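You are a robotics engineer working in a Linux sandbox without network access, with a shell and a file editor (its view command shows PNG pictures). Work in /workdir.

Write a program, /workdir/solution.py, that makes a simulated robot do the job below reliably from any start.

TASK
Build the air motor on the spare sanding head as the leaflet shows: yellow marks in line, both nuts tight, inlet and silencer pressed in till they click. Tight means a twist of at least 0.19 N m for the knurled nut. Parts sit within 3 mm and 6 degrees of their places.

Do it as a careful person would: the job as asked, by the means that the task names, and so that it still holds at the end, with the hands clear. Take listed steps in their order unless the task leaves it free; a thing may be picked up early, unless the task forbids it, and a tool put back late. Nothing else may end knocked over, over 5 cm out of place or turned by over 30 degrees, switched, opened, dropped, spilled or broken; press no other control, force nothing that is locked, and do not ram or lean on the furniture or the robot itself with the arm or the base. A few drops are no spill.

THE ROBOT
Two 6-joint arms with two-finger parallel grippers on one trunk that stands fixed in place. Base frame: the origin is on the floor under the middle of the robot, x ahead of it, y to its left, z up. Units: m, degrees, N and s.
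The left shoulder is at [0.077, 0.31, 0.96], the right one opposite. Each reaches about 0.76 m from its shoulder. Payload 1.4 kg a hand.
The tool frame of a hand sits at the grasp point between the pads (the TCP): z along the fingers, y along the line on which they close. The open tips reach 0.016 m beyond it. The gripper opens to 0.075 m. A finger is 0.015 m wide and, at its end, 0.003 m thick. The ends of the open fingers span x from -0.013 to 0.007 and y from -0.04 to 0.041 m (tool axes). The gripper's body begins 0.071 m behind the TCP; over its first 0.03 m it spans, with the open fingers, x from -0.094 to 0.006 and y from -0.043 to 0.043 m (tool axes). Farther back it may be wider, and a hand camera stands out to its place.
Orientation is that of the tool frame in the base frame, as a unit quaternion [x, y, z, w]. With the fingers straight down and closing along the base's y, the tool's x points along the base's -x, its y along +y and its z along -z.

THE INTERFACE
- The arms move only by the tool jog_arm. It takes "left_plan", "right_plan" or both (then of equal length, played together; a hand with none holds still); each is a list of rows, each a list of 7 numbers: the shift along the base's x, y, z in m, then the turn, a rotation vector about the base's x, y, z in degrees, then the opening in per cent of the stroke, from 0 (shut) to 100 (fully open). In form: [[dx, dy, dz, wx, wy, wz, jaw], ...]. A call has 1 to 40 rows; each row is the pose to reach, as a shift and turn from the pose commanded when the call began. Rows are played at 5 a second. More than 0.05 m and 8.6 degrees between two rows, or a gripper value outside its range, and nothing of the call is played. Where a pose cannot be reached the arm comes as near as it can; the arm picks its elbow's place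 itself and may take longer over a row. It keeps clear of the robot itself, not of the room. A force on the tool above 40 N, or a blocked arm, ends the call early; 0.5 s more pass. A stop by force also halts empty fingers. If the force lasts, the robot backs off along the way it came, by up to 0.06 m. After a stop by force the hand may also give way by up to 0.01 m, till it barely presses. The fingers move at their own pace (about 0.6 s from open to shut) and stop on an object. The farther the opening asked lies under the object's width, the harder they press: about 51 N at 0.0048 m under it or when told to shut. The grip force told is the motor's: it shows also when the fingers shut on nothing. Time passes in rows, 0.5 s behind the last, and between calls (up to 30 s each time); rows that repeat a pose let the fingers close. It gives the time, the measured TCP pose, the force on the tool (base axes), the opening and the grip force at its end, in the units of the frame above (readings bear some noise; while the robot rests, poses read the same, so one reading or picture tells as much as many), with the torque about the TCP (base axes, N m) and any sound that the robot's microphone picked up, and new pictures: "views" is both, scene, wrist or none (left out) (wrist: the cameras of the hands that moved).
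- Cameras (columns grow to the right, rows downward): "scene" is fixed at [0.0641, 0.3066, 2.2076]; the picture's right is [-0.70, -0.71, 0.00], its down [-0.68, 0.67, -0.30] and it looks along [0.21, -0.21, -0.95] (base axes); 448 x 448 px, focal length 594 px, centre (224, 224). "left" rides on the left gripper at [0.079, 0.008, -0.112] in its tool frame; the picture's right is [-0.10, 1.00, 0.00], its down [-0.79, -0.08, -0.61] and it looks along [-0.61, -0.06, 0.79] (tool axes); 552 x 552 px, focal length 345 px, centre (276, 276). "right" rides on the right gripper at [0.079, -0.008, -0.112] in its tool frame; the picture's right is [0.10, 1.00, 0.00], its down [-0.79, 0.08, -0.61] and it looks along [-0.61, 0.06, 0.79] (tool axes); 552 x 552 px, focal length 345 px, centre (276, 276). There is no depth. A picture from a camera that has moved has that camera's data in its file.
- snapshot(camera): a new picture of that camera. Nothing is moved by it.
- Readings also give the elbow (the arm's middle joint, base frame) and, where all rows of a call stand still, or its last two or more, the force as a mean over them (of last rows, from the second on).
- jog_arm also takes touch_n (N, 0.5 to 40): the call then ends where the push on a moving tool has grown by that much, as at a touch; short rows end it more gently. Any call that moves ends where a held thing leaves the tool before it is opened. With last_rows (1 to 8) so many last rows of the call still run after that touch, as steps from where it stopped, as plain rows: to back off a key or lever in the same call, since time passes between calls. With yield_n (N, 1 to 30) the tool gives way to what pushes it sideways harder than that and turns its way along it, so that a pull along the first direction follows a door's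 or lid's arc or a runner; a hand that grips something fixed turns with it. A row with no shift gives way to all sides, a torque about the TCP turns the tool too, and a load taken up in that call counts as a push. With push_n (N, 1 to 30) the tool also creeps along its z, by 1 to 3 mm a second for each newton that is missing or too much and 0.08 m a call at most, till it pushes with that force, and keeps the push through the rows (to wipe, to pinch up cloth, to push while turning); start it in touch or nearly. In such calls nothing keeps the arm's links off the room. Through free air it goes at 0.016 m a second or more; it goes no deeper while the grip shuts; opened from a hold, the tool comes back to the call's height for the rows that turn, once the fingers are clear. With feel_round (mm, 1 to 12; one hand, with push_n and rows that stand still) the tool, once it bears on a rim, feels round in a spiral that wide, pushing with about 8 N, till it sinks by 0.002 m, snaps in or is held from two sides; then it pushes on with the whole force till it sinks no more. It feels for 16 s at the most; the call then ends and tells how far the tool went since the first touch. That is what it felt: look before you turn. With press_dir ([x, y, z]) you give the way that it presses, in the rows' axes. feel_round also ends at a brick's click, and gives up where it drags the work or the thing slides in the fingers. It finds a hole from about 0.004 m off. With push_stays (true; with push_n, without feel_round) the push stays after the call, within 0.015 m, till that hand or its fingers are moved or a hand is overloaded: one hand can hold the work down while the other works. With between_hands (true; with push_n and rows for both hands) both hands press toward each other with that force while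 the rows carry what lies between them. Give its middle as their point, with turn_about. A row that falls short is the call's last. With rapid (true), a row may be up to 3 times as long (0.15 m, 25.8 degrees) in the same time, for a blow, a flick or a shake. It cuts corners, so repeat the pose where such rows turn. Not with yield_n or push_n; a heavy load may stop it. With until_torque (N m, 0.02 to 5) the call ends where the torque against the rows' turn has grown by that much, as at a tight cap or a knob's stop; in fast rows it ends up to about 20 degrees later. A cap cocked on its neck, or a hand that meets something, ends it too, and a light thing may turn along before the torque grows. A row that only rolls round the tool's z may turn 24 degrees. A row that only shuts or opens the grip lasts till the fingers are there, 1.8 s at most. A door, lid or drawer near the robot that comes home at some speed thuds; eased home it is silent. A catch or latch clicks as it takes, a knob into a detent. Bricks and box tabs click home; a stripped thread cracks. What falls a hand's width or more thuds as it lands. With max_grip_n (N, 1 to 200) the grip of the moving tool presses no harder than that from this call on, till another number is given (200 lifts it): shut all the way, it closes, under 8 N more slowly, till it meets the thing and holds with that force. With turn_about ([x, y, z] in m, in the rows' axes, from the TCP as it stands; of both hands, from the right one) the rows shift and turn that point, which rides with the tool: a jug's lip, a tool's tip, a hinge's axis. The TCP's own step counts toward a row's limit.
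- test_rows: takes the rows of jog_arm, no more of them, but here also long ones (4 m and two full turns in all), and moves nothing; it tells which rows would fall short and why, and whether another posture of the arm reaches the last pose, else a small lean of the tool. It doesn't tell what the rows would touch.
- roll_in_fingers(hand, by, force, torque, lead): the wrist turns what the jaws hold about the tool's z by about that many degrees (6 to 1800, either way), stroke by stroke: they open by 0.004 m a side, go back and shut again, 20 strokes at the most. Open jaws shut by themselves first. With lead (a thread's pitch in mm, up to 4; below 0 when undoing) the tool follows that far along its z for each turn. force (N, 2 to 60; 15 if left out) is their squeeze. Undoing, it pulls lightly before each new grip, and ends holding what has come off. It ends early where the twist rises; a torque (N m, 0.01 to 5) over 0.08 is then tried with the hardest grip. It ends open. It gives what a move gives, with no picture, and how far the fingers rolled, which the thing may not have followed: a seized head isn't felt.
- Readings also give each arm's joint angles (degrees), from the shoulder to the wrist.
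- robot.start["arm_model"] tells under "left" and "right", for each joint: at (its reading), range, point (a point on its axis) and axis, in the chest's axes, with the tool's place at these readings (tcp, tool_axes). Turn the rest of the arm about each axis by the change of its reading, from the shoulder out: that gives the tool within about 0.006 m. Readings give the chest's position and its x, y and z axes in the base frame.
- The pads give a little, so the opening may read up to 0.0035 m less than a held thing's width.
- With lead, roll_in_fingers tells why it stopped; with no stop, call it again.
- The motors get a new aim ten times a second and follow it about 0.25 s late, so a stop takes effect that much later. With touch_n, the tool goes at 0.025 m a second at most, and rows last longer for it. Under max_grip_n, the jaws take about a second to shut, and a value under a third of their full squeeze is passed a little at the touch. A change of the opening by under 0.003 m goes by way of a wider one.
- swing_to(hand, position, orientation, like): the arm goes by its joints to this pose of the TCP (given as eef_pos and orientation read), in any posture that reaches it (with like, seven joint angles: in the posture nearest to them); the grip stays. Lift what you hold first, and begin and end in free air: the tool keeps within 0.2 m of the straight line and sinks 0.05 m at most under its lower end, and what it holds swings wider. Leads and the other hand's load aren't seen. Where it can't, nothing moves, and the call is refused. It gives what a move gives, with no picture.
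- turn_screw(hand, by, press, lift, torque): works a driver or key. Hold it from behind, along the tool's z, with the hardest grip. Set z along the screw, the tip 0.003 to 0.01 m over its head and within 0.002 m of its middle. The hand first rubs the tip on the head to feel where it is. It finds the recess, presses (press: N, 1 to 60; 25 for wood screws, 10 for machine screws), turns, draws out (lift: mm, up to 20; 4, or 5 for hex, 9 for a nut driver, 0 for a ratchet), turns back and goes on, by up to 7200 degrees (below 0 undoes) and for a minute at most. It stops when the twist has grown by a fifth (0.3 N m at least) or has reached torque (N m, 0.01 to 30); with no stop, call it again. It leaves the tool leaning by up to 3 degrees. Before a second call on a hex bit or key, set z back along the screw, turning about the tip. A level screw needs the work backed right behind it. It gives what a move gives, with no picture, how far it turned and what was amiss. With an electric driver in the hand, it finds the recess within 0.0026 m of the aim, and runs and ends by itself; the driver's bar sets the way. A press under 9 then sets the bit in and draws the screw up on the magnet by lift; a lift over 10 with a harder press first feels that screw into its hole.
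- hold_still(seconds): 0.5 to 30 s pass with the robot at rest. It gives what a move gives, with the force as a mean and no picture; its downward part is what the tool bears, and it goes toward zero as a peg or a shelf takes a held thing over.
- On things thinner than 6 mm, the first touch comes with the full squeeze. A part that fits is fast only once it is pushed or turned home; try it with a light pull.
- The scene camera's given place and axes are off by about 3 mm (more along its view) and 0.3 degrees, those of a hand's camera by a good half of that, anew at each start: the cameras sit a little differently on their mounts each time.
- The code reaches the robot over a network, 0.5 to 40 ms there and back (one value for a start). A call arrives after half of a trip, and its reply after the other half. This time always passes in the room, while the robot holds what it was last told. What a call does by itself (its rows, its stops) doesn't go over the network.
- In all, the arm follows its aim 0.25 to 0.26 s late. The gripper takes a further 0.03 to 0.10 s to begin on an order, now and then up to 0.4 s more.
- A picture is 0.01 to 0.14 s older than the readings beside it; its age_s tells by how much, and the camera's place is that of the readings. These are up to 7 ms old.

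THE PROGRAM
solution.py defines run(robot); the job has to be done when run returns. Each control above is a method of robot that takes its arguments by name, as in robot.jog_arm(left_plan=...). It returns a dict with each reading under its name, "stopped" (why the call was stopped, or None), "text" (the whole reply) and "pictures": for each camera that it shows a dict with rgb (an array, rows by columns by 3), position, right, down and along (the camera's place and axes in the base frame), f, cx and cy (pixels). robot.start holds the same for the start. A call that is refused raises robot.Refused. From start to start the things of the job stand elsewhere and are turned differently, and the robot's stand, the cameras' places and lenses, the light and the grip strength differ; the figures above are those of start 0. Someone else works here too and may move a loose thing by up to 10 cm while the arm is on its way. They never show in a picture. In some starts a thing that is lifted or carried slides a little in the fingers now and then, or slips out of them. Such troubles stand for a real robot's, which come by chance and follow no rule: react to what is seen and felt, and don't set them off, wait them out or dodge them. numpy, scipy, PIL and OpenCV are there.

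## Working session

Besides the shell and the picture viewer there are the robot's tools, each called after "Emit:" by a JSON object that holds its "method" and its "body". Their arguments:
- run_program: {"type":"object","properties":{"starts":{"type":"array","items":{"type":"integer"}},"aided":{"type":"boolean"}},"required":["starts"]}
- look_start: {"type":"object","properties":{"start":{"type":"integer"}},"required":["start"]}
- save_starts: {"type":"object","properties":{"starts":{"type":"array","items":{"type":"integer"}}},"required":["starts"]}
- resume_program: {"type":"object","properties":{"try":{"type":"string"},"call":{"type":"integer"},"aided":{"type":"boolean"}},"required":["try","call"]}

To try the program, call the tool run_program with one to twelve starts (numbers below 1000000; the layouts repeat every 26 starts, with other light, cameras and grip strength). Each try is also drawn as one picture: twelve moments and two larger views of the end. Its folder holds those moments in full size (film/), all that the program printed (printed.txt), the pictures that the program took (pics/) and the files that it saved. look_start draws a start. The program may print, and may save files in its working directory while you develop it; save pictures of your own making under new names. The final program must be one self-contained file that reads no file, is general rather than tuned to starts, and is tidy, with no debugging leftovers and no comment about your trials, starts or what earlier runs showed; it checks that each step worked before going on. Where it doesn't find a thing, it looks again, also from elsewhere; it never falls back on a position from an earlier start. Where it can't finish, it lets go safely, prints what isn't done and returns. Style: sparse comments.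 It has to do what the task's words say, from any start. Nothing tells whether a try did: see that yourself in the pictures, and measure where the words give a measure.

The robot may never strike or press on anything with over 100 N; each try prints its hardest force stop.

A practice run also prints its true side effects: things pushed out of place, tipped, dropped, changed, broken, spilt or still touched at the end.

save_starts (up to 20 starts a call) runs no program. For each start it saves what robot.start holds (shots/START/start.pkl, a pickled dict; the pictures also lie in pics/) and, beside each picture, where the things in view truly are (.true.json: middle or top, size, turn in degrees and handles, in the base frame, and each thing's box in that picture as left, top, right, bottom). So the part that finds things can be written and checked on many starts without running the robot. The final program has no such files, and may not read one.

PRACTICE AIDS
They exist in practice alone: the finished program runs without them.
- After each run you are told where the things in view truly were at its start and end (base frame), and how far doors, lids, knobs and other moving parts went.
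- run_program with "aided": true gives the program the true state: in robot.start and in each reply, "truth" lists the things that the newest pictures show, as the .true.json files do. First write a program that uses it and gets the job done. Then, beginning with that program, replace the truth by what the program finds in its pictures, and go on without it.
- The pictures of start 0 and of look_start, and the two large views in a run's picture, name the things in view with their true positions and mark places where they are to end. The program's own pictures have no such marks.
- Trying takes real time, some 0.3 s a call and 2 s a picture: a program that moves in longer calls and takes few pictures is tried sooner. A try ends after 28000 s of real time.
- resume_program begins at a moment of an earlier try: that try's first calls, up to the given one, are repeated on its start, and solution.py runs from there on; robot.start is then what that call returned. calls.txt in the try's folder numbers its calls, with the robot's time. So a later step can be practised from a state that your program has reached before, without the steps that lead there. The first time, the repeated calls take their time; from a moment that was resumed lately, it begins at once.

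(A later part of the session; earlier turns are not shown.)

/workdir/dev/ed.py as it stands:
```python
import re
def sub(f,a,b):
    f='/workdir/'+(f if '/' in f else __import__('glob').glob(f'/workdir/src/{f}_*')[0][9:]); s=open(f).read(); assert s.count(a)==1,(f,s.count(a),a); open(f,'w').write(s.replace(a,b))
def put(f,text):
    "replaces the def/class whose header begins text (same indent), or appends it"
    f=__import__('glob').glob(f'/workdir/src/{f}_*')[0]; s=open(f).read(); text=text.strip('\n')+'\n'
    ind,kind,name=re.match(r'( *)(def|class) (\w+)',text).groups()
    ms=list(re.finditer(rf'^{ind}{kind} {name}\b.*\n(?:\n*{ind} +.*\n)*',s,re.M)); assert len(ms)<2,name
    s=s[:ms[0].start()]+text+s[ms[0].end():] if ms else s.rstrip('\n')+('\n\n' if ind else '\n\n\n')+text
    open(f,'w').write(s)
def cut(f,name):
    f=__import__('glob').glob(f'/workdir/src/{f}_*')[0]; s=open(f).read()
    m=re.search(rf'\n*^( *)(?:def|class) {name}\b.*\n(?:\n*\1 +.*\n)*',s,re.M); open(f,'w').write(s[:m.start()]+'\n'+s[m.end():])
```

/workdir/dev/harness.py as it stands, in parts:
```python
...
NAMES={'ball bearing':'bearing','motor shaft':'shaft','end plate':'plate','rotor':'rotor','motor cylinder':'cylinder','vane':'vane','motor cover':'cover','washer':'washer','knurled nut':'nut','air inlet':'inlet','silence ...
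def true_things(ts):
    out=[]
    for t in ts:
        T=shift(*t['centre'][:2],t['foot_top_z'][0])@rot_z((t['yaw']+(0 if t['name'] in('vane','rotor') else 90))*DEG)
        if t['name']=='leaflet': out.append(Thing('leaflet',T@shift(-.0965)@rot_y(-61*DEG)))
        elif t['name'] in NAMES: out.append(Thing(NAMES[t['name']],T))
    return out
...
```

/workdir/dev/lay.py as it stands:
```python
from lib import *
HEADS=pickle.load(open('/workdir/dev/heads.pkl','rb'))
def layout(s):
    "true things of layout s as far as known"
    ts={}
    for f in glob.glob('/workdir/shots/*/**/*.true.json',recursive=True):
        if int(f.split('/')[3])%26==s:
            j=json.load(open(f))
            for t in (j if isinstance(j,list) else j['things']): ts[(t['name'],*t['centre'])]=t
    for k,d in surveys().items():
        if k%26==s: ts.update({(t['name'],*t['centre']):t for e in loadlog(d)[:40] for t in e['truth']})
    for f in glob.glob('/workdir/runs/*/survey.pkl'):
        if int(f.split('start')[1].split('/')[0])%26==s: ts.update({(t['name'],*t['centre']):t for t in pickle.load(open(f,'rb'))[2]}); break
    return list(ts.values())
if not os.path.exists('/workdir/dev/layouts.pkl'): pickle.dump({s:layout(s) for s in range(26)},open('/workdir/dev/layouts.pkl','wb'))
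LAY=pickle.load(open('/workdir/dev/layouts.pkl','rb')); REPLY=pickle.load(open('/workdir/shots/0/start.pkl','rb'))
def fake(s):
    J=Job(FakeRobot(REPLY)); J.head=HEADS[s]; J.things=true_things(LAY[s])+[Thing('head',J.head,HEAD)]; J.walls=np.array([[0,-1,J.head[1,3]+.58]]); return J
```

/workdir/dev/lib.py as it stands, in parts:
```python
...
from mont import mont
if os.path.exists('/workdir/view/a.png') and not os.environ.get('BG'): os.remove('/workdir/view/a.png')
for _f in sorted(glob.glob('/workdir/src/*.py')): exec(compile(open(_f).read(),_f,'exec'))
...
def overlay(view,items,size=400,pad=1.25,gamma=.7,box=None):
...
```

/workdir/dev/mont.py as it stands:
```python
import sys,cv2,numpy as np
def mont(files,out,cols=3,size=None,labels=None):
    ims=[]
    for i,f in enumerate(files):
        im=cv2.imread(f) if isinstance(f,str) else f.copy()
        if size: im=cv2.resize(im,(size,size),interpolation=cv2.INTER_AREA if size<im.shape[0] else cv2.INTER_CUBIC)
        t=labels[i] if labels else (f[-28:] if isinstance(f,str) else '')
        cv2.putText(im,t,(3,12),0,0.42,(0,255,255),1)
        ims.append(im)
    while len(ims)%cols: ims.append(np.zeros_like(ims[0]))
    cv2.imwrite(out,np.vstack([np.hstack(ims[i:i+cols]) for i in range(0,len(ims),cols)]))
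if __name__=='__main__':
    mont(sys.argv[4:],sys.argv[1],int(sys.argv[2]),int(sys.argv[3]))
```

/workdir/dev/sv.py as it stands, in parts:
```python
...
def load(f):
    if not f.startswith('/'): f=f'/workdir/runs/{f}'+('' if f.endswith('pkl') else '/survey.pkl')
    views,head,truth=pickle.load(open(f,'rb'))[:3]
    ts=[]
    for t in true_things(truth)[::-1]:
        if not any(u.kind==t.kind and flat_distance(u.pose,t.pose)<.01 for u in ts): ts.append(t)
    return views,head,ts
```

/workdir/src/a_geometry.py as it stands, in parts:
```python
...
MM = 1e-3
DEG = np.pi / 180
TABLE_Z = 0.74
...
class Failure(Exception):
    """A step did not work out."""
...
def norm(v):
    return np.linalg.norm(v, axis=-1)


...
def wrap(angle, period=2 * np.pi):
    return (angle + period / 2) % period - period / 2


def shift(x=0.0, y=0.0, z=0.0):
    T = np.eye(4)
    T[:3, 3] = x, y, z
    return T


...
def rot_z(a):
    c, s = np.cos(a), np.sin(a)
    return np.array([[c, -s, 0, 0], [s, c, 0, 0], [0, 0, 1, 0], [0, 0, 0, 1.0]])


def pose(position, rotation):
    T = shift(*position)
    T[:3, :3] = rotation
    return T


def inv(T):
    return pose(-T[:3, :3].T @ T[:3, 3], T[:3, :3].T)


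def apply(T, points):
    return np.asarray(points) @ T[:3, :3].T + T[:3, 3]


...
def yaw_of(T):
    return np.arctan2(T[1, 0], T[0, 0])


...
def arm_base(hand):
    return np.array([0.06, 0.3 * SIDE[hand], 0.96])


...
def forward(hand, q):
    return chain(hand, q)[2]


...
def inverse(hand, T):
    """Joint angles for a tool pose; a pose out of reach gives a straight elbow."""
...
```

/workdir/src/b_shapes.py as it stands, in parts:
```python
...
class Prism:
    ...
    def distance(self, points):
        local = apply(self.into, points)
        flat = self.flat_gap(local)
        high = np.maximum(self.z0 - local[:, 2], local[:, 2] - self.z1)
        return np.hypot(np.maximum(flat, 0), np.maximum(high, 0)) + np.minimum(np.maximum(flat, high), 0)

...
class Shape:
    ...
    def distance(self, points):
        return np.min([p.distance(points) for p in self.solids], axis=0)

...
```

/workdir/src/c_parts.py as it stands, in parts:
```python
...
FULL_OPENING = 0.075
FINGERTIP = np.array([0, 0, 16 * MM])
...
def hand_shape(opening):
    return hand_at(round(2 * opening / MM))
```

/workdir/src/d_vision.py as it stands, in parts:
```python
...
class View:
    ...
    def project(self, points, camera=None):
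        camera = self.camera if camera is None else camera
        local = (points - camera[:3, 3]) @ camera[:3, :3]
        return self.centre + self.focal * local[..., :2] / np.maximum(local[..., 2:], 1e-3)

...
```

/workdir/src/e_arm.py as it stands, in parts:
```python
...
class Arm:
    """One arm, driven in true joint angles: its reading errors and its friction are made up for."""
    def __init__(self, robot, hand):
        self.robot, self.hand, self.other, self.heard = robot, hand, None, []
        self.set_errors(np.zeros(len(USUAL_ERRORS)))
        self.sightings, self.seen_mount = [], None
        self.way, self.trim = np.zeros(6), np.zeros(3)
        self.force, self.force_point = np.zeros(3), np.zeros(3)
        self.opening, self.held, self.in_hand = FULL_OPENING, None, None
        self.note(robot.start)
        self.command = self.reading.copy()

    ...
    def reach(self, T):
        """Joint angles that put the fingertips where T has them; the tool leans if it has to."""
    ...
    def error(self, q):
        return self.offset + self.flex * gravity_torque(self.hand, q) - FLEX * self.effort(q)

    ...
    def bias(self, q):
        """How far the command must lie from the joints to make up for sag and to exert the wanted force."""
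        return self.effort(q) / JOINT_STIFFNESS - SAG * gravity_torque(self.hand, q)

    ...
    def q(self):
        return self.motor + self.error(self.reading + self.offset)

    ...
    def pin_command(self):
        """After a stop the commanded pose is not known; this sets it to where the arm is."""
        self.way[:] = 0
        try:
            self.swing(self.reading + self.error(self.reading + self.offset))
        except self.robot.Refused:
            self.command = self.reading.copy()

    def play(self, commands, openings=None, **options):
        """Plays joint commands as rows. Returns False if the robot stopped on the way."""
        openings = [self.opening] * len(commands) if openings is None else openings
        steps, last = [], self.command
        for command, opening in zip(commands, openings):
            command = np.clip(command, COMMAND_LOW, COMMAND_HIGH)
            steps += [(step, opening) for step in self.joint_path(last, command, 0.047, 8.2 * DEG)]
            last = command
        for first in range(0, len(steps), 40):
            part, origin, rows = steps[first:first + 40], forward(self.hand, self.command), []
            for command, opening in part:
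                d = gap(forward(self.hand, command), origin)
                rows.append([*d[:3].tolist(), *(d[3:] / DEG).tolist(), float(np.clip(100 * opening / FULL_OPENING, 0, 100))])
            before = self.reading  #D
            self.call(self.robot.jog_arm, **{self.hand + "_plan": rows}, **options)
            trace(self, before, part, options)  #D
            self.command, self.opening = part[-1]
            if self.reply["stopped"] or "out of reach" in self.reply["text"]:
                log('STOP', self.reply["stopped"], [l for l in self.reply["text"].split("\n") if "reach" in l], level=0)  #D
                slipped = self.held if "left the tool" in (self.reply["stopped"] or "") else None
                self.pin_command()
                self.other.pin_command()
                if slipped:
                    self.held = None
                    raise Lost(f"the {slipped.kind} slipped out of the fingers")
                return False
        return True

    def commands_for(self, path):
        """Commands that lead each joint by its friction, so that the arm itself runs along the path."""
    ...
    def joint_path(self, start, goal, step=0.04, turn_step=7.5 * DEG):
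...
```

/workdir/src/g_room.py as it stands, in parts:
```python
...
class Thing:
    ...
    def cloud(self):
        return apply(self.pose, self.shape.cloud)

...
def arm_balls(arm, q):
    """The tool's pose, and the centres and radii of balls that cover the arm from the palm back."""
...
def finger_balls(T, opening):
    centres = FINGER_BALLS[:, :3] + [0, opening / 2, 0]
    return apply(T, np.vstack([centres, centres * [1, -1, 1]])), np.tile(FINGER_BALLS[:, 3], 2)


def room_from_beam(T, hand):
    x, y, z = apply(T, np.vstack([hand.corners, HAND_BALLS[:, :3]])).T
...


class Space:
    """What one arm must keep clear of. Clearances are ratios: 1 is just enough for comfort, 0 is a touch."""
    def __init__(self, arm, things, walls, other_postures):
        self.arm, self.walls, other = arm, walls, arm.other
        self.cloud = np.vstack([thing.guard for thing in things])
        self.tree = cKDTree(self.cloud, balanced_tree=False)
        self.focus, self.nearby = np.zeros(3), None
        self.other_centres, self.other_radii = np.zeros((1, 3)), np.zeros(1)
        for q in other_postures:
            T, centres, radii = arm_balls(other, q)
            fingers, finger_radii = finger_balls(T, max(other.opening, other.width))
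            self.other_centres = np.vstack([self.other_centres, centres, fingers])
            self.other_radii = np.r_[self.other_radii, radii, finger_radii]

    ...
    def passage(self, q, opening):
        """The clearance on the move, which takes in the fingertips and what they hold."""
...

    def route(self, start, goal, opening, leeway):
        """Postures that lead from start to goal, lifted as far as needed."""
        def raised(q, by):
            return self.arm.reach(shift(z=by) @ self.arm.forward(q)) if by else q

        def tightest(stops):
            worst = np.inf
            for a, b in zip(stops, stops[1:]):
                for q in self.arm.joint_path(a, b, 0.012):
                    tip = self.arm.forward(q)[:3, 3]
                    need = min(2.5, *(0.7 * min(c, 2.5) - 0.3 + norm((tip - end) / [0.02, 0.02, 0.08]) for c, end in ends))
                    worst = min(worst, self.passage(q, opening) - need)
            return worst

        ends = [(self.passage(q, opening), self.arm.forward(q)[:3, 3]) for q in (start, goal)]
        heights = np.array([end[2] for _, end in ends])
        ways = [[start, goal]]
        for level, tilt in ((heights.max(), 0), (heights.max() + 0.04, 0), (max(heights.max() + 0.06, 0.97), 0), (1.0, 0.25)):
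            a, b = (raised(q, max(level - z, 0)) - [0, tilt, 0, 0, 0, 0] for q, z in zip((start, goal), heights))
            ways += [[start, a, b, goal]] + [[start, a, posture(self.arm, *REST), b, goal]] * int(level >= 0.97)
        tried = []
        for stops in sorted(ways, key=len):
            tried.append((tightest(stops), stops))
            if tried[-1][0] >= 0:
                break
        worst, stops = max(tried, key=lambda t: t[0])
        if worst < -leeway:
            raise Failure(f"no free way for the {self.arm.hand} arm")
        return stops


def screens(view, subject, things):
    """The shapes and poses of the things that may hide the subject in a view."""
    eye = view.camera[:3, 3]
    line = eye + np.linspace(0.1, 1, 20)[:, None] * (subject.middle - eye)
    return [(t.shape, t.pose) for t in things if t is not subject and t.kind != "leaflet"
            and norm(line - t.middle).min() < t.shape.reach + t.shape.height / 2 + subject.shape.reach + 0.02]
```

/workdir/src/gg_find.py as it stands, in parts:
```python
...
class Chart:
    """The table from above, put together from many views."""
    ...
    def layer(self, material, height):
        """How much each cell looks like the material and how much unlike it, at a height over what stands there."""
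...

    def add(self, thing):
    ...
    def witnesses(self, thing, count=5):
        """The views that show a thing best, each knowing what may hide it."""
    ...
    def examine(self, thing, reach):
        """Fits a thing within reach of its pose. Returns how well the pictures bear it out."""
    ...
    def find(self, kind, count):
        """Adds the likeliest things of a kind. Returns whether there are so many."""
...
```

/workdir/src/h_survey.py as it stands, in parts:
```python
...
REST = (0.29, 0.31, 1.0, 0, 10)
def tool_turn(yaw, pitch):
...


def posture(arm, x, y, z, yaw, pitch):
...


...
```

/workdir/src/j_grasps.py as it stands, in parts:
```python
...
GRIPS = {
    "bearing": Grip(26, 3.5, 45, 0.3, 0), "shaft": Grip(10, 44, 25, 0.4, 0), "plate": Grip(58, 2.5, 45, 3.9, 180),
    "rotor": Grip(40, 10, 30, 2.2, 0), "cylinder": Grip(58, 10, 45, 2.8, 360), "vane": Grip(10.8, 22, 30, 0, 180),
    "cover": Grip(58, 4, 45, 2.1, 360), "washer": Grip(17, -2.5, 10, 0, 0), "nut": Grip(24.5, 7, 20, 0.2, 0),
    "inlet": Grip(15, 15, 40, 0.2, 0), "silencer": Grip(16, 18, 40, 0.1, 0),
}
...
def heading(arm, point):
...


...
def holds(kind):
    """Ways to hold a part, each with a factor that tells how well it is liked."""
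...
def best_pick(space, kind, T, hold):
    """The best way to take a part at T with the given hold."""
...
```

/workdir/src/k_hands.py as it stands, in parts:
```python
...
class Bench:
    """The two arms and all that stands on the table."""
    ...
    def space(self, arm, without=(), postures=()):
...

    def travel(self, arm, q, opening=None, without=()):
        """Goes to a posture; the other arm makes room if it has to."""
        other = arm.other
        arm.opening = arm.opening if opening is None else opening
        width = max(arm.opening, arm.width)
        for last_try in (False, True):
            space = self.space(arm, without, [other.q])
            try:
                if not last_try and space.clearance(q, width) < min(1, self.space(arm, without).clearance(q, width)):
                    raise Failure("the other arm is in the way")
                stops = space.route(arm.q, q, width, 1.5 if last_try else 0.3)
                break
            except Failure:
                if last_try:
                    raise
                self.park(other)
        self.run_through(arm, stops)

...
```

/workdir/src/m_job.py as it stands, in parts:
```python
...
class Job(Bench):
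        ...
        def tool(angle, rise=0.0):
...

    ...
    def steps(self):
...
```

```bash
cd /workdir/dev; cat ../src/h_survey.py; cat > dry.py <<'E'
from lib import *
class Stop(Exception): pass
def put_arm(arm,q):
    arm.force=arm.force*0; arm.reading=q-arm.error(q); arm.reading=q-arm.error(arm.reading+arm.offset); arm.command=arm.reading+arm.bias(q); arm.width=arm.opening if not arm.held else arm.width
def _rt(s,arm,stops): put_arm(arm,stops[-1])
Bench.run_through=_rt
def _stop(*a,**k): raise Stop
Arm.view=_stop; Arm.play=_stop
def state(run,n): return pickle.load(open(f'/workdir/runs/{run}/st{n}.pkl','rb'))[0]
def why(sp,q,opening):
    T,c,r=arm_balls(sp.arm,q); hand=hand_shape(opening); f,fr=finger_balls(T,opening); own=np.vstack([c[:8],f]); C,R=np.vstack([c,f]),np.r_[r,fr]
    d=dict(table=(c[:,2]-r).min()-TABLE_Z,things=(sp.tree.query(c)[0]-r).min(),own=norm(own[:,None]-[arm_base(sp.arm.hand),c[-1]]).min()-.1,beam=room_from_beam(forward(sp.arm.hand,q-sp.arm.offset),hand),
      wall=(C[:,:2]@sp.walls[:,:2].T+sp.walls[:,2]-R[:,None]).min(),other=(norm(C[:,None]-sp.other_centres)-R[:,None]-sp.other_radii).min()-.018,hand=hand.distance(apply(inv(T),sp.cloud)).min())
    k=min(d,key=d.get); return f'{k}{d[k]/MM:.0f}'
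E
cat > nf2.py <<'E'
from dry import *
old=Space.route
def route(s,a,b,o,l):
    try: return old(s,a,b,o,l)
    except Failure:
        print('  fail',s.arm.hand,l,(a/DEG).round(),s.arm.forward(a)[:3,3].round(2),round(s.passage(a,o),1),why(s,a,o),'->',(b/DEG).round(),s.arm.forward(b)[:3,3].round(2),round(s.passage(b,o),1),why(s,b,o))
        if l>1: print('     ',' '.join(f'{s.passage(q,o):.0f}{why(s,q,o)}' for q in s.arm.joint_path(a,b,.03)))
        raise
Space.route=route
for run,n,st in (('57',433,10),('57',480,10),('60',161,4),('62',110,2),('64',280,7),('65',68,0),('67',176,4),('67',220,4),('71',665,15)):
    J=state('032_start'+run,n); print(run,n)
    try: J.steps()[st]()
    except Stop: print('  ok')
    except Failure as e: print('  ',e)
E
python3 nf2.py
```

```text
# ---------------------------------------------------------------- looking round

# Tool poses of the left hand high over the table: x, y, z, yaw and pitch. The right hand mirrors them.
LOOKOUTS = [(0.25, 0.33, 0.97, 0, -8), (0.34, 0.33, 1.0, 0, 8), (0.44, 0.33, 1.01, 0, 20), (0.55, 0.34, 1.01, 0, 30),
            (0.50, 0.12, 1.03, -20, 30), (0.42, 0.11, 1.02, -20, 14), (0.34, 0.10, 1.0, -15, 5), (0.25, 0.09, 0.97, -10, -6)]
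LOOKOUT_CHANGES = [(0, 0, 0, 0, 0), (0.02, 0.09, 0, 22, 3), (0.04, -0.03, 0, -22, 4)]
REST = (0.29, 0.31, 1.0, 0, 10)


def tool_turn(yaw, pitch):
    return rot_z(yaw) @ rot_y(-pitch) @ DOWN


def posture(arm, x, y, z, yaw, pitch):
    side = SIDE[arm.hand]
    return np.clip(arm.inverse(shift(x, y * side, z) @ tool_turn(yaw * side * DEG, pitch * DEG)), arm.low - DEG, arm.high + DEG)


def head_lookouts(arm, head, count):
    """Postures, as unlike as possible, from which the camera sees the whole head from a safe height."""
    found = []
    for yaw, pitch, roll, distance in itertools.product(range(-120, 121, 20), range(-20, 61, 10), (-15, 0, 15), (0.25, 0.33)):
        R = tool_turn(yaw * DEG, pitch * DEG) @ rot_x(roll * DEG)
        T = shift(*(head[:3, 3] + 0.04 * UP - apply(R, arm.mount[:3, 3] + distance * np.array([-0.3, 0, 0.95])))) @ R
        q, body = arm.inverse(T), apply(T, [[0, 0, 0], [0.11, 0, -0.12], [-0.09, 0, -0.1]]) - head[:3, 3]
        if (arm.margin(q) > 2 * DEG and body[:, 2].min() > 0.19 and body[:, 0].max() < 0.1
                and (SIDE[arm.hand] * (body[:, 1] + head[1, 3])).min() > -0.12):
            found.append(q)
    chosen = [arm.q]
    while found and len(chosen) <= count:
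        chosen.append(max(found, key=lambda q: min(norm((q - c) * [3, 2, 2, 1.5, 1.5, 0.7]) for c in chosen)))
    return sorted(chosen[1:], key=lambda q: q[5])


def glide(arm, q, floor=0.93):
    """Goes to a posture through the free air above everything on the table."""
    path = arm.joint_path(arm.q, q)
    for step in path[:-1]:
        step[1] -= max(floor - arm.forward(step)[2, 3], 0) / 0.3
    arm.follow(path)


def sight_head(arm, view, head):
    view.camera, view.mount = arm.camera_at(view.motor), arm.mount
    fit = (follow_head(view, head) if arm.sightings else None) or recognise_head(view, head)
    if fit:
        arm.sightings.append((view.motor, inv(view.camera) @ fit.pose, fit.covariance))
    return fit


def look_round(arm, variant=0):
    """Pictures one half of the table; each variant does so from other places."""
    views, arm.opening = [], 2 * MM
    for lookout in LOOKOUTS:
        glide(arm, posture(arm, *np.add(lookout, LOOKOUT_CHANGES[variant % len(LOOKOUT_CHANGES)])))
        views.append(arm.view())
    return views


def rough_head(arm):
    """Looks round till the head's dark body is seen. Returns the views and about where it stands."""
    views = []
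    for variant in range(len(LOOKOUT_CHANGES)):
        views += look_round(arm, variant)
        chart = Chart(views)
        dark = cv2.GaussianBlur(chart.layer("black", 0.04)[0] * chart.table, (0, 0), 0.04 / CELL)
        if dark.max() > 0.6:
            return views, shift(*chart.grid[dark == dark.max()][0])
    raise Failure("the sanding head was not found")


def calibrate_on_head(arm, views, head, freedom):
    """Calibrates the arm on the head, in these views and in close ones. Returns all views and the head's pose."""
    for view in views:
        sight_head(arm, view, head)
    arm.opening, close_views = FULL_OPENING, []
    for q in head_lookouts(arm, head, 8):
        if arm.sightings:
            head = arm.calibrate(head, freedom)
        glide(arm, np.clip(q, arm.low, arm.high))
        close_views.append(arm.view())
        sight_head(arm, close_views[-1], head)
    glide(arm, posture(arm, *REST))
    if len(arm.sightings) < 3:
        raise Failure(f"the {arm.hand} camera did not make out the head")
    head = arm.calibrate(head, freedom)
    arm.find_fingers(close_views)
    head = arm.calibrate(head, freedom)
    for view in views + close_views:
        view.camera, view.mount = arm.camera_at(view.motor), arm.mount
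    return views + close_views, head
57 433
  fail right 0.3 [-9. 26. 93. 65. 34. 96.] [ 0.44 -0.3   0.9 ] 4.0 hand76 -> [ 64.  55.  73.  13. -10. -14.] [0.34 0.21 0.79] 1.7 other15
  fail right 1.5 [-9. 26. 93. 65. 34. 96.] [ 0.44 -0.3   0.9 ] 4.0 hand76 -> [ 64.  55.  73.  13. -10. -14.] [0.34 0.21 0.79] 1.7 other15
      4hand73 4hand78 4hand77 4hand78 4hand62 4hand41 4hand20 1hand5 -1hand-3 -2hand-8 -1hand-3 -1hand-6 -2hand-6 1things5 -1things-5 1things6 1things13 2things16 3things27 4things49 4hand53 4hand25 4hand22 4hand22 2other15
   no free way for the right arm
57 480
  fail right 1.5 [ 64.  55.  74.  17. -10. -12.] [0.34 0.2  0.79] -0.7 other-6 -> [ -2. -10. 109.  72.   0.   2.] [ 0.29 -0.31  1.  ] 2.2 own20
      1other8 3other24 4other37 4other55 4hand66 4hand53 4hand38 4hand26 2hand15 0hand8 2hand19 2hand18 2hand22 3hand34 3hand46 4hand57 4hand67 4hand76 4own71 4own62 4own53 4own44 4own36 3own28 2own20
   no free way for the right arm
60 161
  fail right 0.3 [ 47.  -8. 119.  46.  -6. -15.] [ 0.25 -0.1   0.95] 4.0 own69 -> [ 59.  59.  66.  20. -28. -33.] [0.4  0.18 0.8 ] 1.7 hand12
  fail right 1.5 [ 47.  -8. 119.  46.  -6. -15.] [ 0.25 -0.1   0.95] 4.0 own69 -> [ 59.  59.  66.  20. -28. -33.] [0.4  0.18 0.8 ] 1.7 hand12
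      4own89 4hand93 4hand70 4hand54 4hand36 4hand31 1hand11 1hand5 4hand16 4hand19 3other29 2other22 2hand12
   no free way for the right arm
62 110
  fail right 1.5 [ 30.  17. 120.  11.  14.  21.] [ 0.36 -0.07  0.85] 0.7 other6 -> [ -4.  -1. 102.  70.   1.   4.] [ 0.29 -0.31  1.  ] 4.0 own41
      0other1 1other5 2other17 4other34 4other55 4other78 4own88 4own75 4own62 4own50 4own41
   no free way for the right arm
64 280
  fail right 1.5 [68. 51. 68. 43.  6. 18.] [0.27 0.16 0.82] -1.9 other-17 -> [ -1. -11. 109.  73.  -0.   1.] [ 0.29 -0.31  1.  ] 1.9 own17
      -1other-5 2other14 3other28 4other47 4other71 4hand70 4hand55 4hand39 3hand24 1hand19 1hand32 4hand33 3hand43 4hand54 4hand64 4hand73 4own67 4own60 4own53 4own45 4own38 3own31 3own24 2own17
   no free way for the right arm
65 68
  fail right 0.3 [ -2. -10. 108.  73.   1.   2.] [ 0.29 -0.31  1.  ] 2.3 own21 -> [ 58.  51.  81.   9.  -8. -11.] [0.38 0.17 0.79] 4.0 hand25
  fail right 1.5 [ -2. -10. 108.  73.   1.   2.] [ 0.29 -0.31  1.  ] 2.3 own21 -> [ 58.  51.  81.   9.  -8. -11.] [0.38 0.17 0.79] 4.0 hand25
      3own29 4own38 4own47 4own57 4own67 4own78 4own88 4own99 4hand85 4hand63 4hand41 3hand18 1hand2 2hand17 2hand11 0hand0 3hand14 3hand16 -2hand-7 -0hand-1 4hand21 4hand31 4hand25
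   no free way for the right arm
67 176
  fail right 0.3 [ 0. 44. 59. 77. 34. 89.] [ 0.5  -0.24  0.92] 4.0 hand93 -> [51. 60. 60. 26. 25. 32.] [0.38 0.19 0.8 ] 2.4 hand13
  fail right 1.5 [ 0. 44. 59. 77. 34. 89.] [ 0.5  -0.24  0.92] 4.0 hand93 -> [51. 60. 60. 26. 25. 32.] [0.38 0.19 0.8 ] 2.4 hand13
      4hand83 4hand83 4hand67 4hand43 3hand19 1hand11 1hand7 0hand2 2hand10 3hand15 -0things-2 -3things-24 -1things-9 -0things-3 1things8 2things22 3hand16 2hand13
   no free way for the right arm
67 220
  fail right 1.5 [51. 60. 60. 27. 25. 32.] [0.38 0.19 0.8 ] 4.0 things54 -> [ -3.  -4. 104.  71.   1.   3.] [ 0.29 -0.31  1.  ] 3.6 own33
      4things53 4things52 4things52 4hand42 4hand27 4hand16 2hand14 1hand5 0hand21 1hand20 1hand28 1hand46 3hand67 4hand89 4hand110 4own105 4own94 4own83 4own72 4own62 4own52 4own42 4own33
   no free way for the right arm
71 665
  fail left 0.3 [-63.  42.  87.  33.  -9. -25.] [ 0.27 -0.12  0.81] 4.0 other36 -> [-29.  28.  80.  52.  -0.   0.] [0.44 0.09 0.94] 2.5 hand28
  ok
```

```bash
cd /workdir/dev; cat > e1.py <<'E'
from ed import *
put('g','''
    def route(self, start, goal, opening, leeway):
        """Postures that lead from start to goal, lifted as far as needed; leeway is the clearance that may be given up."""
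        def raised(q, by):
            return self.arm.reach(shift(z=by) @ self.arm.forward(q)) if by > 0 else q

        def free(q):
            tip = self.arm.forward(q)[:3, 3]
            need = min(2.5 - given_up, *(0.7 * min(c, 2.5) - 0.3 - given_up / 3 + norm((tip - end) / [0.02, 0.02, 0.08]) for c, end in ends))
            return self.passage(q, opening) >= need

        def passable(a, b):
            return all(map(free, self.arm.joint_path(a, b, 0.012)))

        ends = [(self.passage(q, opening), self.arm.forward(q)[:3, 3]) for q in (start, goal)]
        heights = np.array([end[2] for _, end in ends])
        for given_up in np.arange(0, leeway + 0.1, 0.75):
            for level in (0, heights.max(), heights.max() + 0.04, max(heights.max() + 0.06, 0.97)):
                stops = [start, raised(start, level - heights[0]), raised(goal, level - heights[1]), goal] if level else [start, goal]
                if all(map(passable, stops, stops[1:])):
                    return stops
            stops = self.wander(start, goal, free)
            for k, stop in enumerate(stops):
                del stops[k + 1:next((n for n in range(len(stops) - 1, k + 1, -1) if passable(stop, stops[n])), 0)]
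            if stops:
                return stops
        raise Failure(f"no free way for the {self.arm.hand} arm")

    def wander(self, start, goal, free):
        """Grows two trees of postures, from start and goal, till they meet. Returns the way through them, if any."""
        arm, chance = self.arm, np.random.default_rng(0)
        trees, corners = ([[start]], [[goal]]), np.array([start, goal, posture(arm, *REST)])
        for round_ in range(300):
            aim = chance.dirichlet((0.6, 0.6, 0.4)) @ corners + chance.normal([0, -10, 0, 0, 0, 0], [10, 12, 16, 20, 15, 20]) * DEG
            aim, branches = np.clip(aim, np.maximum(arm.low, corners.min(0) - [1, 1, 0.1, 1, 1, 1]), arm.high), {}
            for side in (round_ % 2, 1 - round_ % 2):
                branch = min(trees[side], key=lambda b: norm((b[-1] - aim) * [4, 4, 3, 2, 1.5, 1]))
                steps = arm.joint_path(branch[-1], aim, 0.012)
                taken = list(itertools.takewhile(free, steps))
                branches[side] = branch + (taken[-1:] if len(taken) == len(steps) else taken[-3:-2])
                trees[side].append(branches[side])
                aim = branches[side][-1]
            if len(taken) == len(steps):
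                return branches[0] + branches[1][-2::-1]
        return []
''')
sub('g','self.other_radii = np.r_[self.other_radii, radii, finger_radii]','self.other_radii = np.r_[self.other_radii, np.r_[radii, finger_radii] + arm.berth]')
sub('e','''        self.opening, self.held, self.in_hand = FULL_OPENING, None, None
''','''        self.opening, self.held, self.in_hand, self.berth = FULL_OPENING, None, None, 0.0
''')
sub('e','''                self.pin_command()
                self.other.pin_command()
''','''                crowded = "meet the other arm" in self.reply["text"]
                self.pin_command()
                self.other.pin_command()
''')
sub('e','''slipped out of the fingers")
''','''slipped out of the fingers")
                if crowded:
                    self.berth = self.other.berth = min(self.berth + 0.015, 0.03)
                    raise Failure("the arms came too close to each other")
''')
sub('k','1.5 if last_try else 0.3','1.5 if last_try else 0')
E
python3 e1.py; cat > nf2.py <<'E'
from dry import *
old=Space.route
def route(s,a,b,o,l):
    t=time.time()
    try: r=old(s,a,b,o,l); print('  route',s.arm.hand,len(r),round(time.time()-t,1),round(min(s.passage(q,o) for x,y in zip(r,r[1:]) for q in s.arm.joint_path(x,y,.01)),1),[s.arm.forward(q)[:3,3].round(2).tolist() for q in r]); return r
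    except Failure:
        print('  fail',s.arm.hand,l,round(time.time()-t,1),s.arm.forward(a)[:3,3].round(2),round(s.passage(a,o),1),why(s,a,o),'->',s.arm.forward(b)[:3,3].round(2),round(s.passage(b,o),1),why(s,b,o))
        raise
Space.route=route
for run,n,st in (('57',433,10),('57',480,10),('60',161,4),('62',110,2),('64',280,7),('65',68,0),('67',176,4),('67',220,4),('71',665,15)):
    J=state('032_start'+run,n); print(run,n)
    for a in J.arms: a.berth=0
    try: J.steps()[st]()
    except Stop: print('  ok')
    except Failure as e: print('  ',e)
E
python3 nf2.py
```

```text
57 433
  route right 3 0.2 1.7 [[0.44, -0.3, 0.9], [0.53, -0.17, 1.15], [0.34, 0.21, 0.79]]
  ok
57 480
  route right 4 0.2 -0.2 [[0.34, 0.2, 0.79], [0.43, 0.02, 0.89], [0.46, -0.04, 1.04], [0.29, -0.31, 1.0]]
  route left 2 0.0 2.6 [[0.29, 0.31, 1.0], [0.33, 0.04, 0.98]]
  route right 2 0.0 2.6 [[0.29, -0.31, 1.0], [0.44, -0.11, 0.93]]
  ok
60 161
  route right 4 0.2 1.7 [[0.25, -0.1, 0.95], [0.45, -0.11, 1.2], [0.36, 0.11, 0.88], [0.4, 0.18, 0.8]]
  ok
62 110
  route right 3 0.1 1.1 [[0.36, -0.07, 0.85], [0.24, -0.19, 0.85], [0.29, -0.31, 1.0]]
  route left 4 0.0 1.9 [[0.43, 0.05, 0.92], [0.43, 0.05, 0.92], [0.26, 0.1, 0.92], [0.26, 0.1, 0.79]]
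  ok
64 280
  route right 4 3.9 -1.4 [[0.27, 0.16, 0.82], [0.28, 0.14, 0.88], [0.45, -0.05, 0.99], [0.29, -0.31, 1.0]]
  route left 2 0.0 3.2 [[0.29, 0.31, 1.0], [0.31, -0.0, 0.89]]
  route right 2 0.0 2.2 [[0.29, -0.31, 1.0], [0.39, -0.12, 0.94]]
  ok
65 68
  route right 3 0.2 2.8 [[0.29, -0.31, 1.0], [0.48, -0.21, 1.18], [0.38, 0.17, 0.79]]
  ok
67 176
  route right 3 0.1 2.4 [[0.5, -0.24, 0.92], [0.54, -0.16, 1.16], [0.38, 0.19, 0.8]]
  ok
67 220
  route right 3 0.1 3.6 [[0.38, 0.19, 0.8], [0.36, -0.35, 1.19], [0.29, -0.31, 1.0]]
  route left 2 0.0 2.7 [[0.29, 0.31, 1.0], [0.39, 0.09, 0.98]]
  route right 2 0.0 2.6 [[0.29, -0.31, 1.0], [0.49, -0.06, 0.94]]
  ok
71 665
  route right 4 0.0 1.9 [[0.29, -0.31, 1.0], [0.29, -0.31, 1.04], [0.5, -0.09, 1.04], [0.5, -0.09, 0.94]]
  route left 4 0.4 2.5 [[0.27, -0.12, 0.81], [0.24, 0.07, 0.83], [0.4, 0.15, 0.94], [0.44, 0.09, 0.94]]
  ok
```

```bash
cd /workdir/dev; sed -n 110,175p ../src/a_geometry.py; cat > far.py <<'E'
from lay import *
for s in range(26):
    if s not in HEADS: continue
    J=fake(s)
    for t in J.things:
        if t.kind in GRIPS:
            d=[norm((t.pose[:3,3]-arm_base(a.hand))[:2]) for a in J.arms]
            if min(d)>.6:
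                a=J.arms[int(np.argmin(d))]; sp=J.space(a,[t])
                g=max((best_pick(sp,t.kind,t.pose,h) for h,l in holds(t.kind)),key=lambda g:g.score)
                near=min((cKDTree(o.cloud[:,:2]).query(t.cloud[:,:2])[0].min(),o.kind) for o in J.things if o is not t)
                print(s,t.kind,t.pose[:3,3].round(3),round(min(d),3),'yaw',round(wrap(yaw_of(t.pose)-heading(a,t.pose[:3,3]),np.pi)/DEG),round(g.score,2),g.tool is not None and (a.inverse(g.tool)/DEG).round(),round(near[0],3),near[1])
E
python3 far.py
```

```text
# ---------------------------------------------------------------- kinematics

UPPER_ARM, FOREARM, WRIST_LINK = 0.264, np.hypot(0.06, 0.245), 0.074
ELBOW_BEND = np.arctan2(0.06, 0.245)
TCP_OFFSET = np.array([0.044, 0.0, 0.1663])
DOWN = rot_y(np.pi)
COMMAND_LOW = np.array([-105, -40, 24, -87, -86, -117]) * DEG
COMMAND_HIGH = np.array([103, 116, 163, 86, 85, 116]) * DEG
JOINT_LOW = np.array([-100, -35, 32, -82, -82, -113]) * DEG
JOINT_HIGH = np.array([100, 113, 160, 83, 82, 113]) * DEG
LINK_MASS = np.array([1.2, 0.9, 0.45, 0.95])


def arm_base(hand):
    return np.array([0.06, 0.3 * SIDE[hand], 0.96])


def chain(hand, q):
    """A point on each joint's axis, the axes, and the tool's pose."""
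    yawed = rot_z(q[0])
    out, across = yawed[:3, 0], yawed[:3, 1]
    shoulder = arm_base(hand) + 0.02 * out
    elbow = shoulder + UPPER_ARM * (np.sin(q[1]) * out + np.cos(q[1]) * UP)
    slope = q[1] + q[2] - ELBOW_BEND
    wrist = elbow + FOREARM * (np.sin(slope) * out + np.cos(slope) * UP)
    link = yawed @ rot_y(q[1] + q[2] + q[3] - np.pi)
    knuckle = wrist - WRIST_LINK * link[:3, 2]
    T = link @ rot_x(q[4]) @ rot_z(q[5]) @ DOWN
    T[:3, 3] = knuckle + T[:3, :3] @ TCP_OFFSET
    points = np.array([arm_base(hand), shoulder, elbow, wrist, knuckle, knuckle])
    return points, np.array([UP, across, across, across, link[:3, 0], -T[:3, 2]]), T


def forward(hand, q):
    return chain(hand, q)[2]


def jacobian(hand, q, point=None):
    points, axes, T = chain(hand, q)
    return np.vstack([np.cross(axes, (T[:3, 3] if point is None else point) - points).T, axes.T])


def inverse(hand, T):
    """Joint angles for a tool pose; a pose out of reach gives a straight elbow."""
    knuckle = T[:3, 3] - T[:3, :3] @ TCP_OFFSET - arm_base(hand)
    yaw = np.arctan2(knuckle[1], knuckle[0])
    M = rot_z(-yaw) @ T @ DOWN
    pitch = np.arctan2(M[0, 2], M[2, 2])
    r = np.hypot(knuckle[0], knuckle[1]) - 0.02 + WRIST_LINK * np.sin(pitch)
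    z = knuckle[2] + WRIST_LINK * np.cos(pitch)
    c = min(1.0, max(-1.0, (r * r + z * z - UPPER_ARM ** 2 - FOREARM ** 2) / (2 * UPPER_ARM * FOREARM)))
    bend = np.arccos(c)
    lean = np.arctan2(r, z) - np.arctan2(FOREARM * np.sin(bend), UPPER_ARM + FOREARM * c)
    return np.array([yaw, lean, bend + ELBOW_BEND, pitch + np.pi - lean - bend - ELBOW_BEND,
                     -np.arcsin(min(1.0, max(-1.0, M[1, 2]))), np.arctan2(M[1, 0], M[1, 1])])


def gravity_torque(hand, q):
    points, axes, T = chain(hand, q)
    centres = np.vstack([(points[1:4] + points[2:5]) / 2, points[4] + 0.055 * T[:3, 2]])
    torque = np.zeros(6)
    for j in range(1, 5):
        lever = LINK_MASS[j - 1:] @ (centres[j - 1:] - points[j])
        torque[j] = 9.81 * (axes[j, 1] * lever[0] - axes[j, 0] * lever[1])
    return torque
1 rotor [0.67  0.376 0.74 ] 0.615 yaw 13 1.67 [ 2. 63. 67. 10. 23. 25.] 0.001 rotor
1 rotor [0.67  0.377 0.74 ] 0.615 yaw 13 1.58 [ 2. 63. 67. 10. 23. 24.] 0.001 rotor
2 vane [0.66  0.282 0.746] 0.6 yaw -82 1.85 [-3. 58. 71. 12.  6.  7.] 0.0 block
2 inlet [ 0.675 -0.093  0.74 ] 0.649 yaw -5 0.19 [17. 73. 44. 24.  8.  9.] 0.028 head
3 shaft [0.664 0.241 0.746] 0.607 yaw 14 1.97 [-5. 53. 78.  5. -1. -1.] 0.001 block
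3 vane [0.68  0.293 0.746] 0.62 yaw -81 1.63 [-2. 63. 61. 17.  6.  8.] 0.001 block
4 nut [ 0.742 -0.328  0.74 ] 0.683 yaw -43 0.18 [-3. 76. 46.  9.  2.  2.] 0.051 board
9 shaft [0.696 0.252 0.746] 0.638 yaw 3 1.95 [ -2.  56.  79.  -9. -12.  -8.] 0.039 vane
9 vane [0.689 0.301 0.746] 0.629 yaw 89 1.55 [ 0. 61. 67.  7. -1. -1.] 0.029 vane
9 vane [0.721 0.3   0.746] 0.661 yaw 89 0.64 [ 0. 71. 48. 17. -1. -1.] 0.029 vane
9 inlet [ 0.685 -0.328  0.74 ] 0.626 yaw -4 1.86 [-2. 61. 71.  4. -4. -4.] 0.15 cover
```

```bash
cd /workdir/dev; python3 - <<'E'
from lay import *
print(sorted(HEADS)); print({t['name'] for s in LAY for t in LAY[s]})
for s in (14,17): print([ (t['name'],t['centre']) for t in LAY[s] if t['name'] not in NAMES])
print({s:len(LAY[s]) for s in LAY})
E
```

```text
[0, 1, 2, 3, 4, 5, 6, 7, 8, 9, 10, 11, 12]
{'motor cylinder', 'silencer', 'washer', 'ball bearing', 'leaflet', 'end plate', 'rotor', 'parts board', 'vane block', 'vane', 'motor cover', 'knurled nut', 'air inlet', 'motor shaft'}
[]
[]
{0: 25, 1: 29, 2: 22, 3: 22, 4: 22, 5: 22, 6: 22, 7: 22, 8: 22, 9: 18, 10: 22, 11: 22, 12: 22, 13: 22, 14: 16, 15: 22, 16: 22, 17: 16, 18: 16, 19: 22, 20: 22, 21: 22, 22: 16, 23: 16, 24: 16, 25: 16}
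```

```bash
cd /workdir/dev; python3 - <<'E'
from lay import *
H={}
for f in glob.glob('/workdir/runs/03[012]*/ck0_*.pkl'):
    s=int(f.split('start')[1].split('/')[0])%26
    try: H[s]=pickle.load(open(f,'rb'))[0].head[:2,3].round(2)
    except Exception as e: pass
print({s:(H[s].tolist(),HEADS[s%13][:2,3].round(2).tolist()) for s in sorted(H)})
E
sed -i 's/J.head=HEADS\[s\]/J.head=HEADS[s%13]/' lay.py; sed -i 's/    if s not in HEADS: continue/    if s<13: continue/' far.py; python3 far.py
```

```text
{0: ([0.49, -0.0], [0.49, -0.0]), 1: ([0.44, 0.05], [0.44, 0.05]), 2: ([0.54, -0.05], [0.54, -0.05]), 4: ([0.54, -0.0], [0.54, -0.0]), 5: ([0.44, -0.1], [0.44, -0.1]), 6: ([0.44, -0.05], [0.44, -0.05]), 7: ([0.49, -0.0], [0.49, -0.0]), 8: ([0.39, -0.0], [0.39, -0.0]), 9: ([0.49, -0.0], [0.49, -0.0]), 10: ([0.43, 0.05], [0.44, 0.05]), 11: ([0.39, -0.1], [0.39, -0.1]), 12: ([0.39, -0.1], [0.39, -0.1]), 13: ([0.44, -0.0], [0.49, -0.0]), 14: ([0.54, 0.05], [0.44, 0.05]), 15: ([0.49, -0.05], [0.54, -0.05]), 17: ([0.44, -0.0], [0.54, -0.0]), 18: ([0.39, -0.05], [0.44, -0.1]), 19: ([0.44, 0.05], [0.44, -0.05]), 21: ([0.49, -0.1], [0.39, -0.0]), 23: ([0.44, -0.05], [0.44, 0.05]), 24: ([0.49, 0.1], [0.39, -0.1]), 25: ([0.49, -0.05], [0.39, -0.1])}
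14 cylinder [0.802 0.337 0.74 ] 0.743 yaw -3 0.0 False 0.107 vane
14 vane [0.665 0.299 0.746] 0.605 yaw 89 1.85 [ 0. 59. 69. 13. -1. -1.] 0.029 vane
16 silencer [ 0.674 -0.404  0.738] 0.623 yaw 13 1.81 [ -6.  62.  69.   7. -14. -15.] 0.026 board
17 rotor [0.717 0.245 0.74 ] 0.659 yaw -13 0.74 [-5. 71. 52. 12.  1.  2.] 0.151 head
17 cover [ 0.675 -0.427  0.74 ] 0.628 yaw 86 1.85 [-11.  62.  70.   9.  -3.  -4.] 0.221 washer
21 plate [0.742 0.222 0.74 ] 0.686 yaw 19 0.0 False 0.06 block
22 cylinder [0.799 0.366 0.74 ] 0.742 yaw -58 0.0 False 0.121 vane
23 rotor [0.741 0.223 0.74 ] 0.685 yaw 71 0.36 [-6. 76. 46.  9. -3. -3.] 0.198 vane
25 rotor [0.696 0.312 0.74 ] 0.636 yaw 0 1.33 [-4. 70. 54. 18. 24. 26.] 0.057 vane
25 nut [ 0.79  -0.403  0.74 ] 0.737 yaw -90 0.0 False 0.251 cover
```

```bash
cd /workdir/dev; python3 - <<'E'
from lay import *
H=dict(HEADS)
for f in glob.glob('/workdir/runs/03[012]*/ck0_*.pkl'):
    s=int(f.split('start')[1].split('/')[0])%26
    if s>12: H[s]=shift(*pickle.load(open(f,'rb'))[0].head[:2,3].round(2),TABLE_Z)
for s in (16,20,22):
    l=[t for t in LAY[s] if t['name']=='leaflet']; print(s,l and l[0]['centre']); H[s]=shift(.44,0,TABLE_Z)
pickle.dump(H,open('heads.pkl','wb'))
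J=fake(0); a=J.arms[0]; sp=J.space(a)
for r,z in ((.70,.01),(.72,.005),(.735,.022),(.755,.012)):
    out=[]
    for p in (45,50,55,60,65,70):
        best=(0,)
        for roll in range(-110,111,10):
            for yaw in range(-20,21,5):
                T=shift(.06+r,.3,TABLE_Z+z)@tool_turn(yaw*DEG,p*DEG)@rot_z(roll*DEG)@shift(*-FINGERTIP); q=a.inverse(T)
                T2,c,rr=arm_balls(a,q); room=min((c[:,2]-rr).min(),apply(T2,hand_shape(0).corners)[:,2].min())-TABLE_Z
                if room>.002 and abs(q[5])<113*DEG and q[2]>15*DEG: best=max(best,(round(q[2]/DEG),roll,yaw))
        out.append(best)
    print(r,out)
E
sed -i 's/HEADS\[s%13\]/HEADS[s]/' lay.py; python3 - <<'E'
import pickle
d=pickle.load(open('/workdir/shots/0/start.pkl','rb')); print([ (j['range']) for j in d['arm_model']['left']['joints']] if 'joints' in d['arm_model']['left'] else d['arm_model']['left'])
E
```

```text
16 [0.798, -0.059, 0.873]
20 [0.746, -0.155, 0.873]
22 []
0.7 [(53, 110, -5), (60, 110, -5), (66, 100, -15), (70, 100, -15), (71, 90, -10), (0,)]
0.72 [(34, 100, -15), (47, 100, -15), (54, 100, -10), (57, 90, -10), (61, 90, -10), (0,)]
0.735 [(0,), (35, 110, -5), (45, 110, -5), (51, 110, -5), (55, 100, -10), (57, 90, -15)]
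0.755 [(0,), (0,), (0,), (31, 100, -10), (37, 90, -15), (0,)]
{'at': [-30.79, 5.87, 0.0, 89.61, 84.8, 90.84, -30.04], 'range': [[-148.0, 173.0], [-88.0, 118.0], [0.0, 0.0], [2.0, 175.0], [-88.0, 88.0], [2.0, 178.0], [-118.0, 118.0]], 'point': [[0.06, 0.3, -0.0409], [0.0772, 0.3102, 0.0], [0.0772, 0.3102, 0.0], [0.1004, 0.324, 0.2626], [0.3148, 0.4518, 0.299], [0.3484, 0.4719, 0.2248], [0.3141, 0.452, 0.1897]], 'axis': [[0.0, 0.0, -1.0], [-0.5119, 0.859, 0.0], [0.0, 0.0, 0.0], [-0.5119, 0.859, 0.0], [-0.5119, 0.859, 0.0], [0.859, 0.5119, -0.0048], [0.0117, -0.0102, 0.9999]], 'slides': [False, False, False, False, False, False, False], 'tcp': [0.2685, 0.4528, 0.0592], 'tool_axes': [[-0.9998, -0.0132, 0.0115], [-0.0131, 0.9999, 0.0103], [-0.0117, 0.0102, -0.9999]]}
```

```bash
cd /workdir/dev; python3 - <<'E'
from lay import *
from dry import why
HEADS[16]=shift(.49,0,TABLE_Z); HEADS[20]=shift(.44,-.1,TABLE_Z)
print([(HEADS[s][:2,3].round(2),[t['centre'] for t in LAY[s] if t['name']=='leaflet']) for s in (0,5,15)])
J=fake(2); t=[t for t in J.things if t.kind=='inlet'][0]
for a in J.arms:
  sp=J.space(a,[t])
  for h in (15,20,30):
    GRIPS['inlet']=GRIPS['inlet']._replace(height=h)
    g=max((best_pick(sp,t.kind,t.pose@rot_z(e*DEG),h) for h,l in holds(t.kind) for e in (0,5,10)),key=lambda g:g.score)
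    if g.tool is not None: print(a.hand,h,round(g.score,2),(a.inverse(g.tool)/DEG).round(),np.arcsin(-g.tool[2,0])/DEG,why(sp,a.inverse(g.tool),g.opening))
E
grep STOCK ../runs/032*/log.txt | cut -c15-170 | awk '{print}' | grep -v "missing \[\]" | head -20
```

```text
[(array([ 0.49, -0.  ]), [[0.752, -0.075, 0.873]]), (array([ 0.44, -0.1 ]), [[0.736, -0.087, 0.873]]), (array([ 0.49, -0.05]), [[0.711, -0.074, 0.873]])]
right 15 0.46 [19. 72. 46. 23.  0.  0.] 40.00000000000001 hand6
right 20 0.63 [18. 72. 45. 24.  4.  5.] 40.00000000000001 hand6
right 30 1.27 [16. 68. 53. 16. 13. 13.] 45.00000000000001 hand7
art52/log.txt:0 340 STOCK missing ['vane'] []
art52/log.txt:0 420 STOCK missing ['vane'] []
art52/log.txt:0 454 STOCK missing ['vane'] []
art52/log.txt:0 488 STOCK missing ['vane'] []
art54/log.txt:0 136 STOCK missing ['inlet'] []
art54/log.txt:0 170 STOCK missing ['inlet'] []
art54/log.txt:0 204 STOCK missing ['inlet'] [('plate', 0.77, 0), ('cover', 0.72, 0), ('silencer', 0.72, 0)]
art54/log.txt:0 469 STOCK missing ['inlet'] []
art54/log.txt:0 600 STOCK missing ['inlet'] []
art54/log.txt:0 634 STOCK missing ['inlet'] []
art54/log.txt:0 668 STOCK missing ['inlet'] [('silencer', 0.7, 0)]
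art54/log.txt:0 744 STOCK missing ['vane', 'inlet'] []
art54/log.txt:0 778 STOCK missing ['vane', 'inlet'] []
art54/log.txt:0 812 STOCK missing ['vane', 'inlet'] [('silencer', 0.71, 0)]
art54/log.txt:0 1001 STOCK missing ['vane', 'inlet'] []
art54/log.txt:0 1035 STOCK missing ['vane', 'inlet'] []
art54/log.txt:0 1069 STOCK missing ['vane', 'inlet'] [('cover', 0.7, 0), ('silencer', 0.71, 0)]
art54/log.txt:0 1184 STOCK missing ['vane', 'inlet'] []
art54/log.txt:0 1218 STOCK missing ['vane'] [('inlet', 0.72, 0)]
art54/log.txt:0 1252 STOCK missing ['vane', 'inlet'] [('cover', 0.67, 0), ('silencer', 0.7, 0)]
```

```bash
cd /workdir/dev; cat sv.py; cat > t1.py <<'E'
from lib import *
views,head,truth,things=pickle.load(open('/workdir/runs/032_start54/survey204.pkl','rb'))
t=[x for x in true_things(truth) if x.kind=='inlet'][0]; print(t.pose[:3,3])
c=Chart(views)
for x in things:
    if x.kind!='washer': c.add(x)
w=c.witnesses(t,8)
ims=[overlay(v,[(t.shape,t.pose)],220,box=(*v.project(t.middle),45)) for v in w]
print(len(views),len(c.views),len(w),c.examine(t,6*MM),t.why,t.pose[:3,3])
i=np.unravel_index(norm(c.grid[...,:2]-t.pose[:2,3]).argmin(),c.table.shape); print(c.table[i],c.grid[i],[c.layer(m,.039)[:,i[0],i[1]] for m in('metal','dim')])
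c.find('inlet',1); print([(round(m,2),x.pose[:2,3].round(3).tolist(),np.round(x.why,2).tolist()) for m,x in c.all[:6]])
mont(ims,'/workdir/view/a.png',4)
E
python3 t1.py
```

```text
from lib import *
def survey_files(first=True):
    fs=sorted(glob.glob('/workdir/runs/*/survey.pkl' if first else '/workdir/runs/*/survey[0-9]*.pkl'))
    return list({f.split('start')[1]:f for f in fs}.values())
def load(f):
    if not f.startswith('/'): f=f'/workdir/runs/{f}'+('' if f.endswith('pkl') else '/survey.pkl')
    views,head,truth=pickle.load(open(f,'rb'))[:3]
    ts=[]
    for t in true_things(truth)[::-1]:
        if not any(u.kind==t.kind and flat_distance(u.pose,t.pose)<.01 for u in ts): ts.append(t)
    return views,head,ts
[ 0.675 -0.093  0.74 ]
48 48 8 0.5690163052432677 (np.float64(0.2801417826468165), np.float64(0.5690163052432677), 410) [ 0.67439318 -0.0963507   0.74      ]
True [ 0.675  -0.0975  0.74  ] [array([0.9160982 , 0.07072673], dtype=float32), array([0.5667837 , 0.42004123], dtype=float32)]
[(np.float64(0.8), [0.52, 0.24], [0.35, 0.67, 172.0, 0.44]), (np.float64(0.64), [0.467, -0.399], [0.39, 0.56, 463.0, 0.29]), (np.float64(0.64), [0.436, -0.379], [0.35, 0.56, 364.0, 0.29]), (np.float64(0.6), [0.629, 0.042], [0.3, 0.5, 277.0, 0.34]), (np.float64(0.57), [0.365, -0.321], [0.27, 0.44, 360.0, 0.43]), (np.float64(0.48), [0.421, 0.345], [0.28, 0.34, 432.0, 0.46])]
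```

View /workdir/view/a.png

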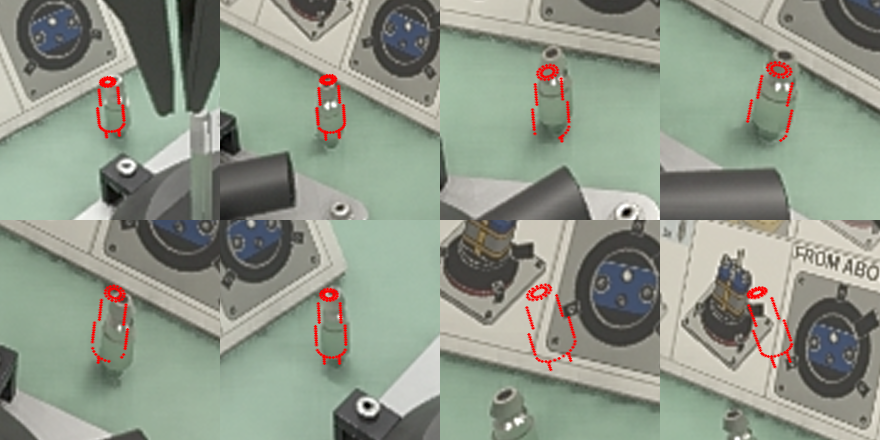

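```bash
cd /workdir/dev; cat > t1.py <<'E'
from lib import *
views,head,truth,things=pickle.load(open('/workdir/runs/032_start54/survey204.pkl','rb'))
print([x.pose[:3,3] for x in true_things(truth) if x.kind=='inlet'])
t=[x for x in true_things(truth) if x.kind=='inlet'][0]
c=Chart(views)
for x in things: c.add(x)
print([views.index(v) for v in c.witnesses(t,8)])
w=c.witnesses(t,8)[-3:]
mont([overlay(v,[(x.shape,x.pose) for x in [t]+things],500,box=(276,276,276)) for v in w],'/workdir/view/a.png',3)
E
python3 t1.py
```

```text
[array([ 0.675, -0.093,  0.74 ])]
[37, 42, 28, 44, 12, 36, 11, 43]
```

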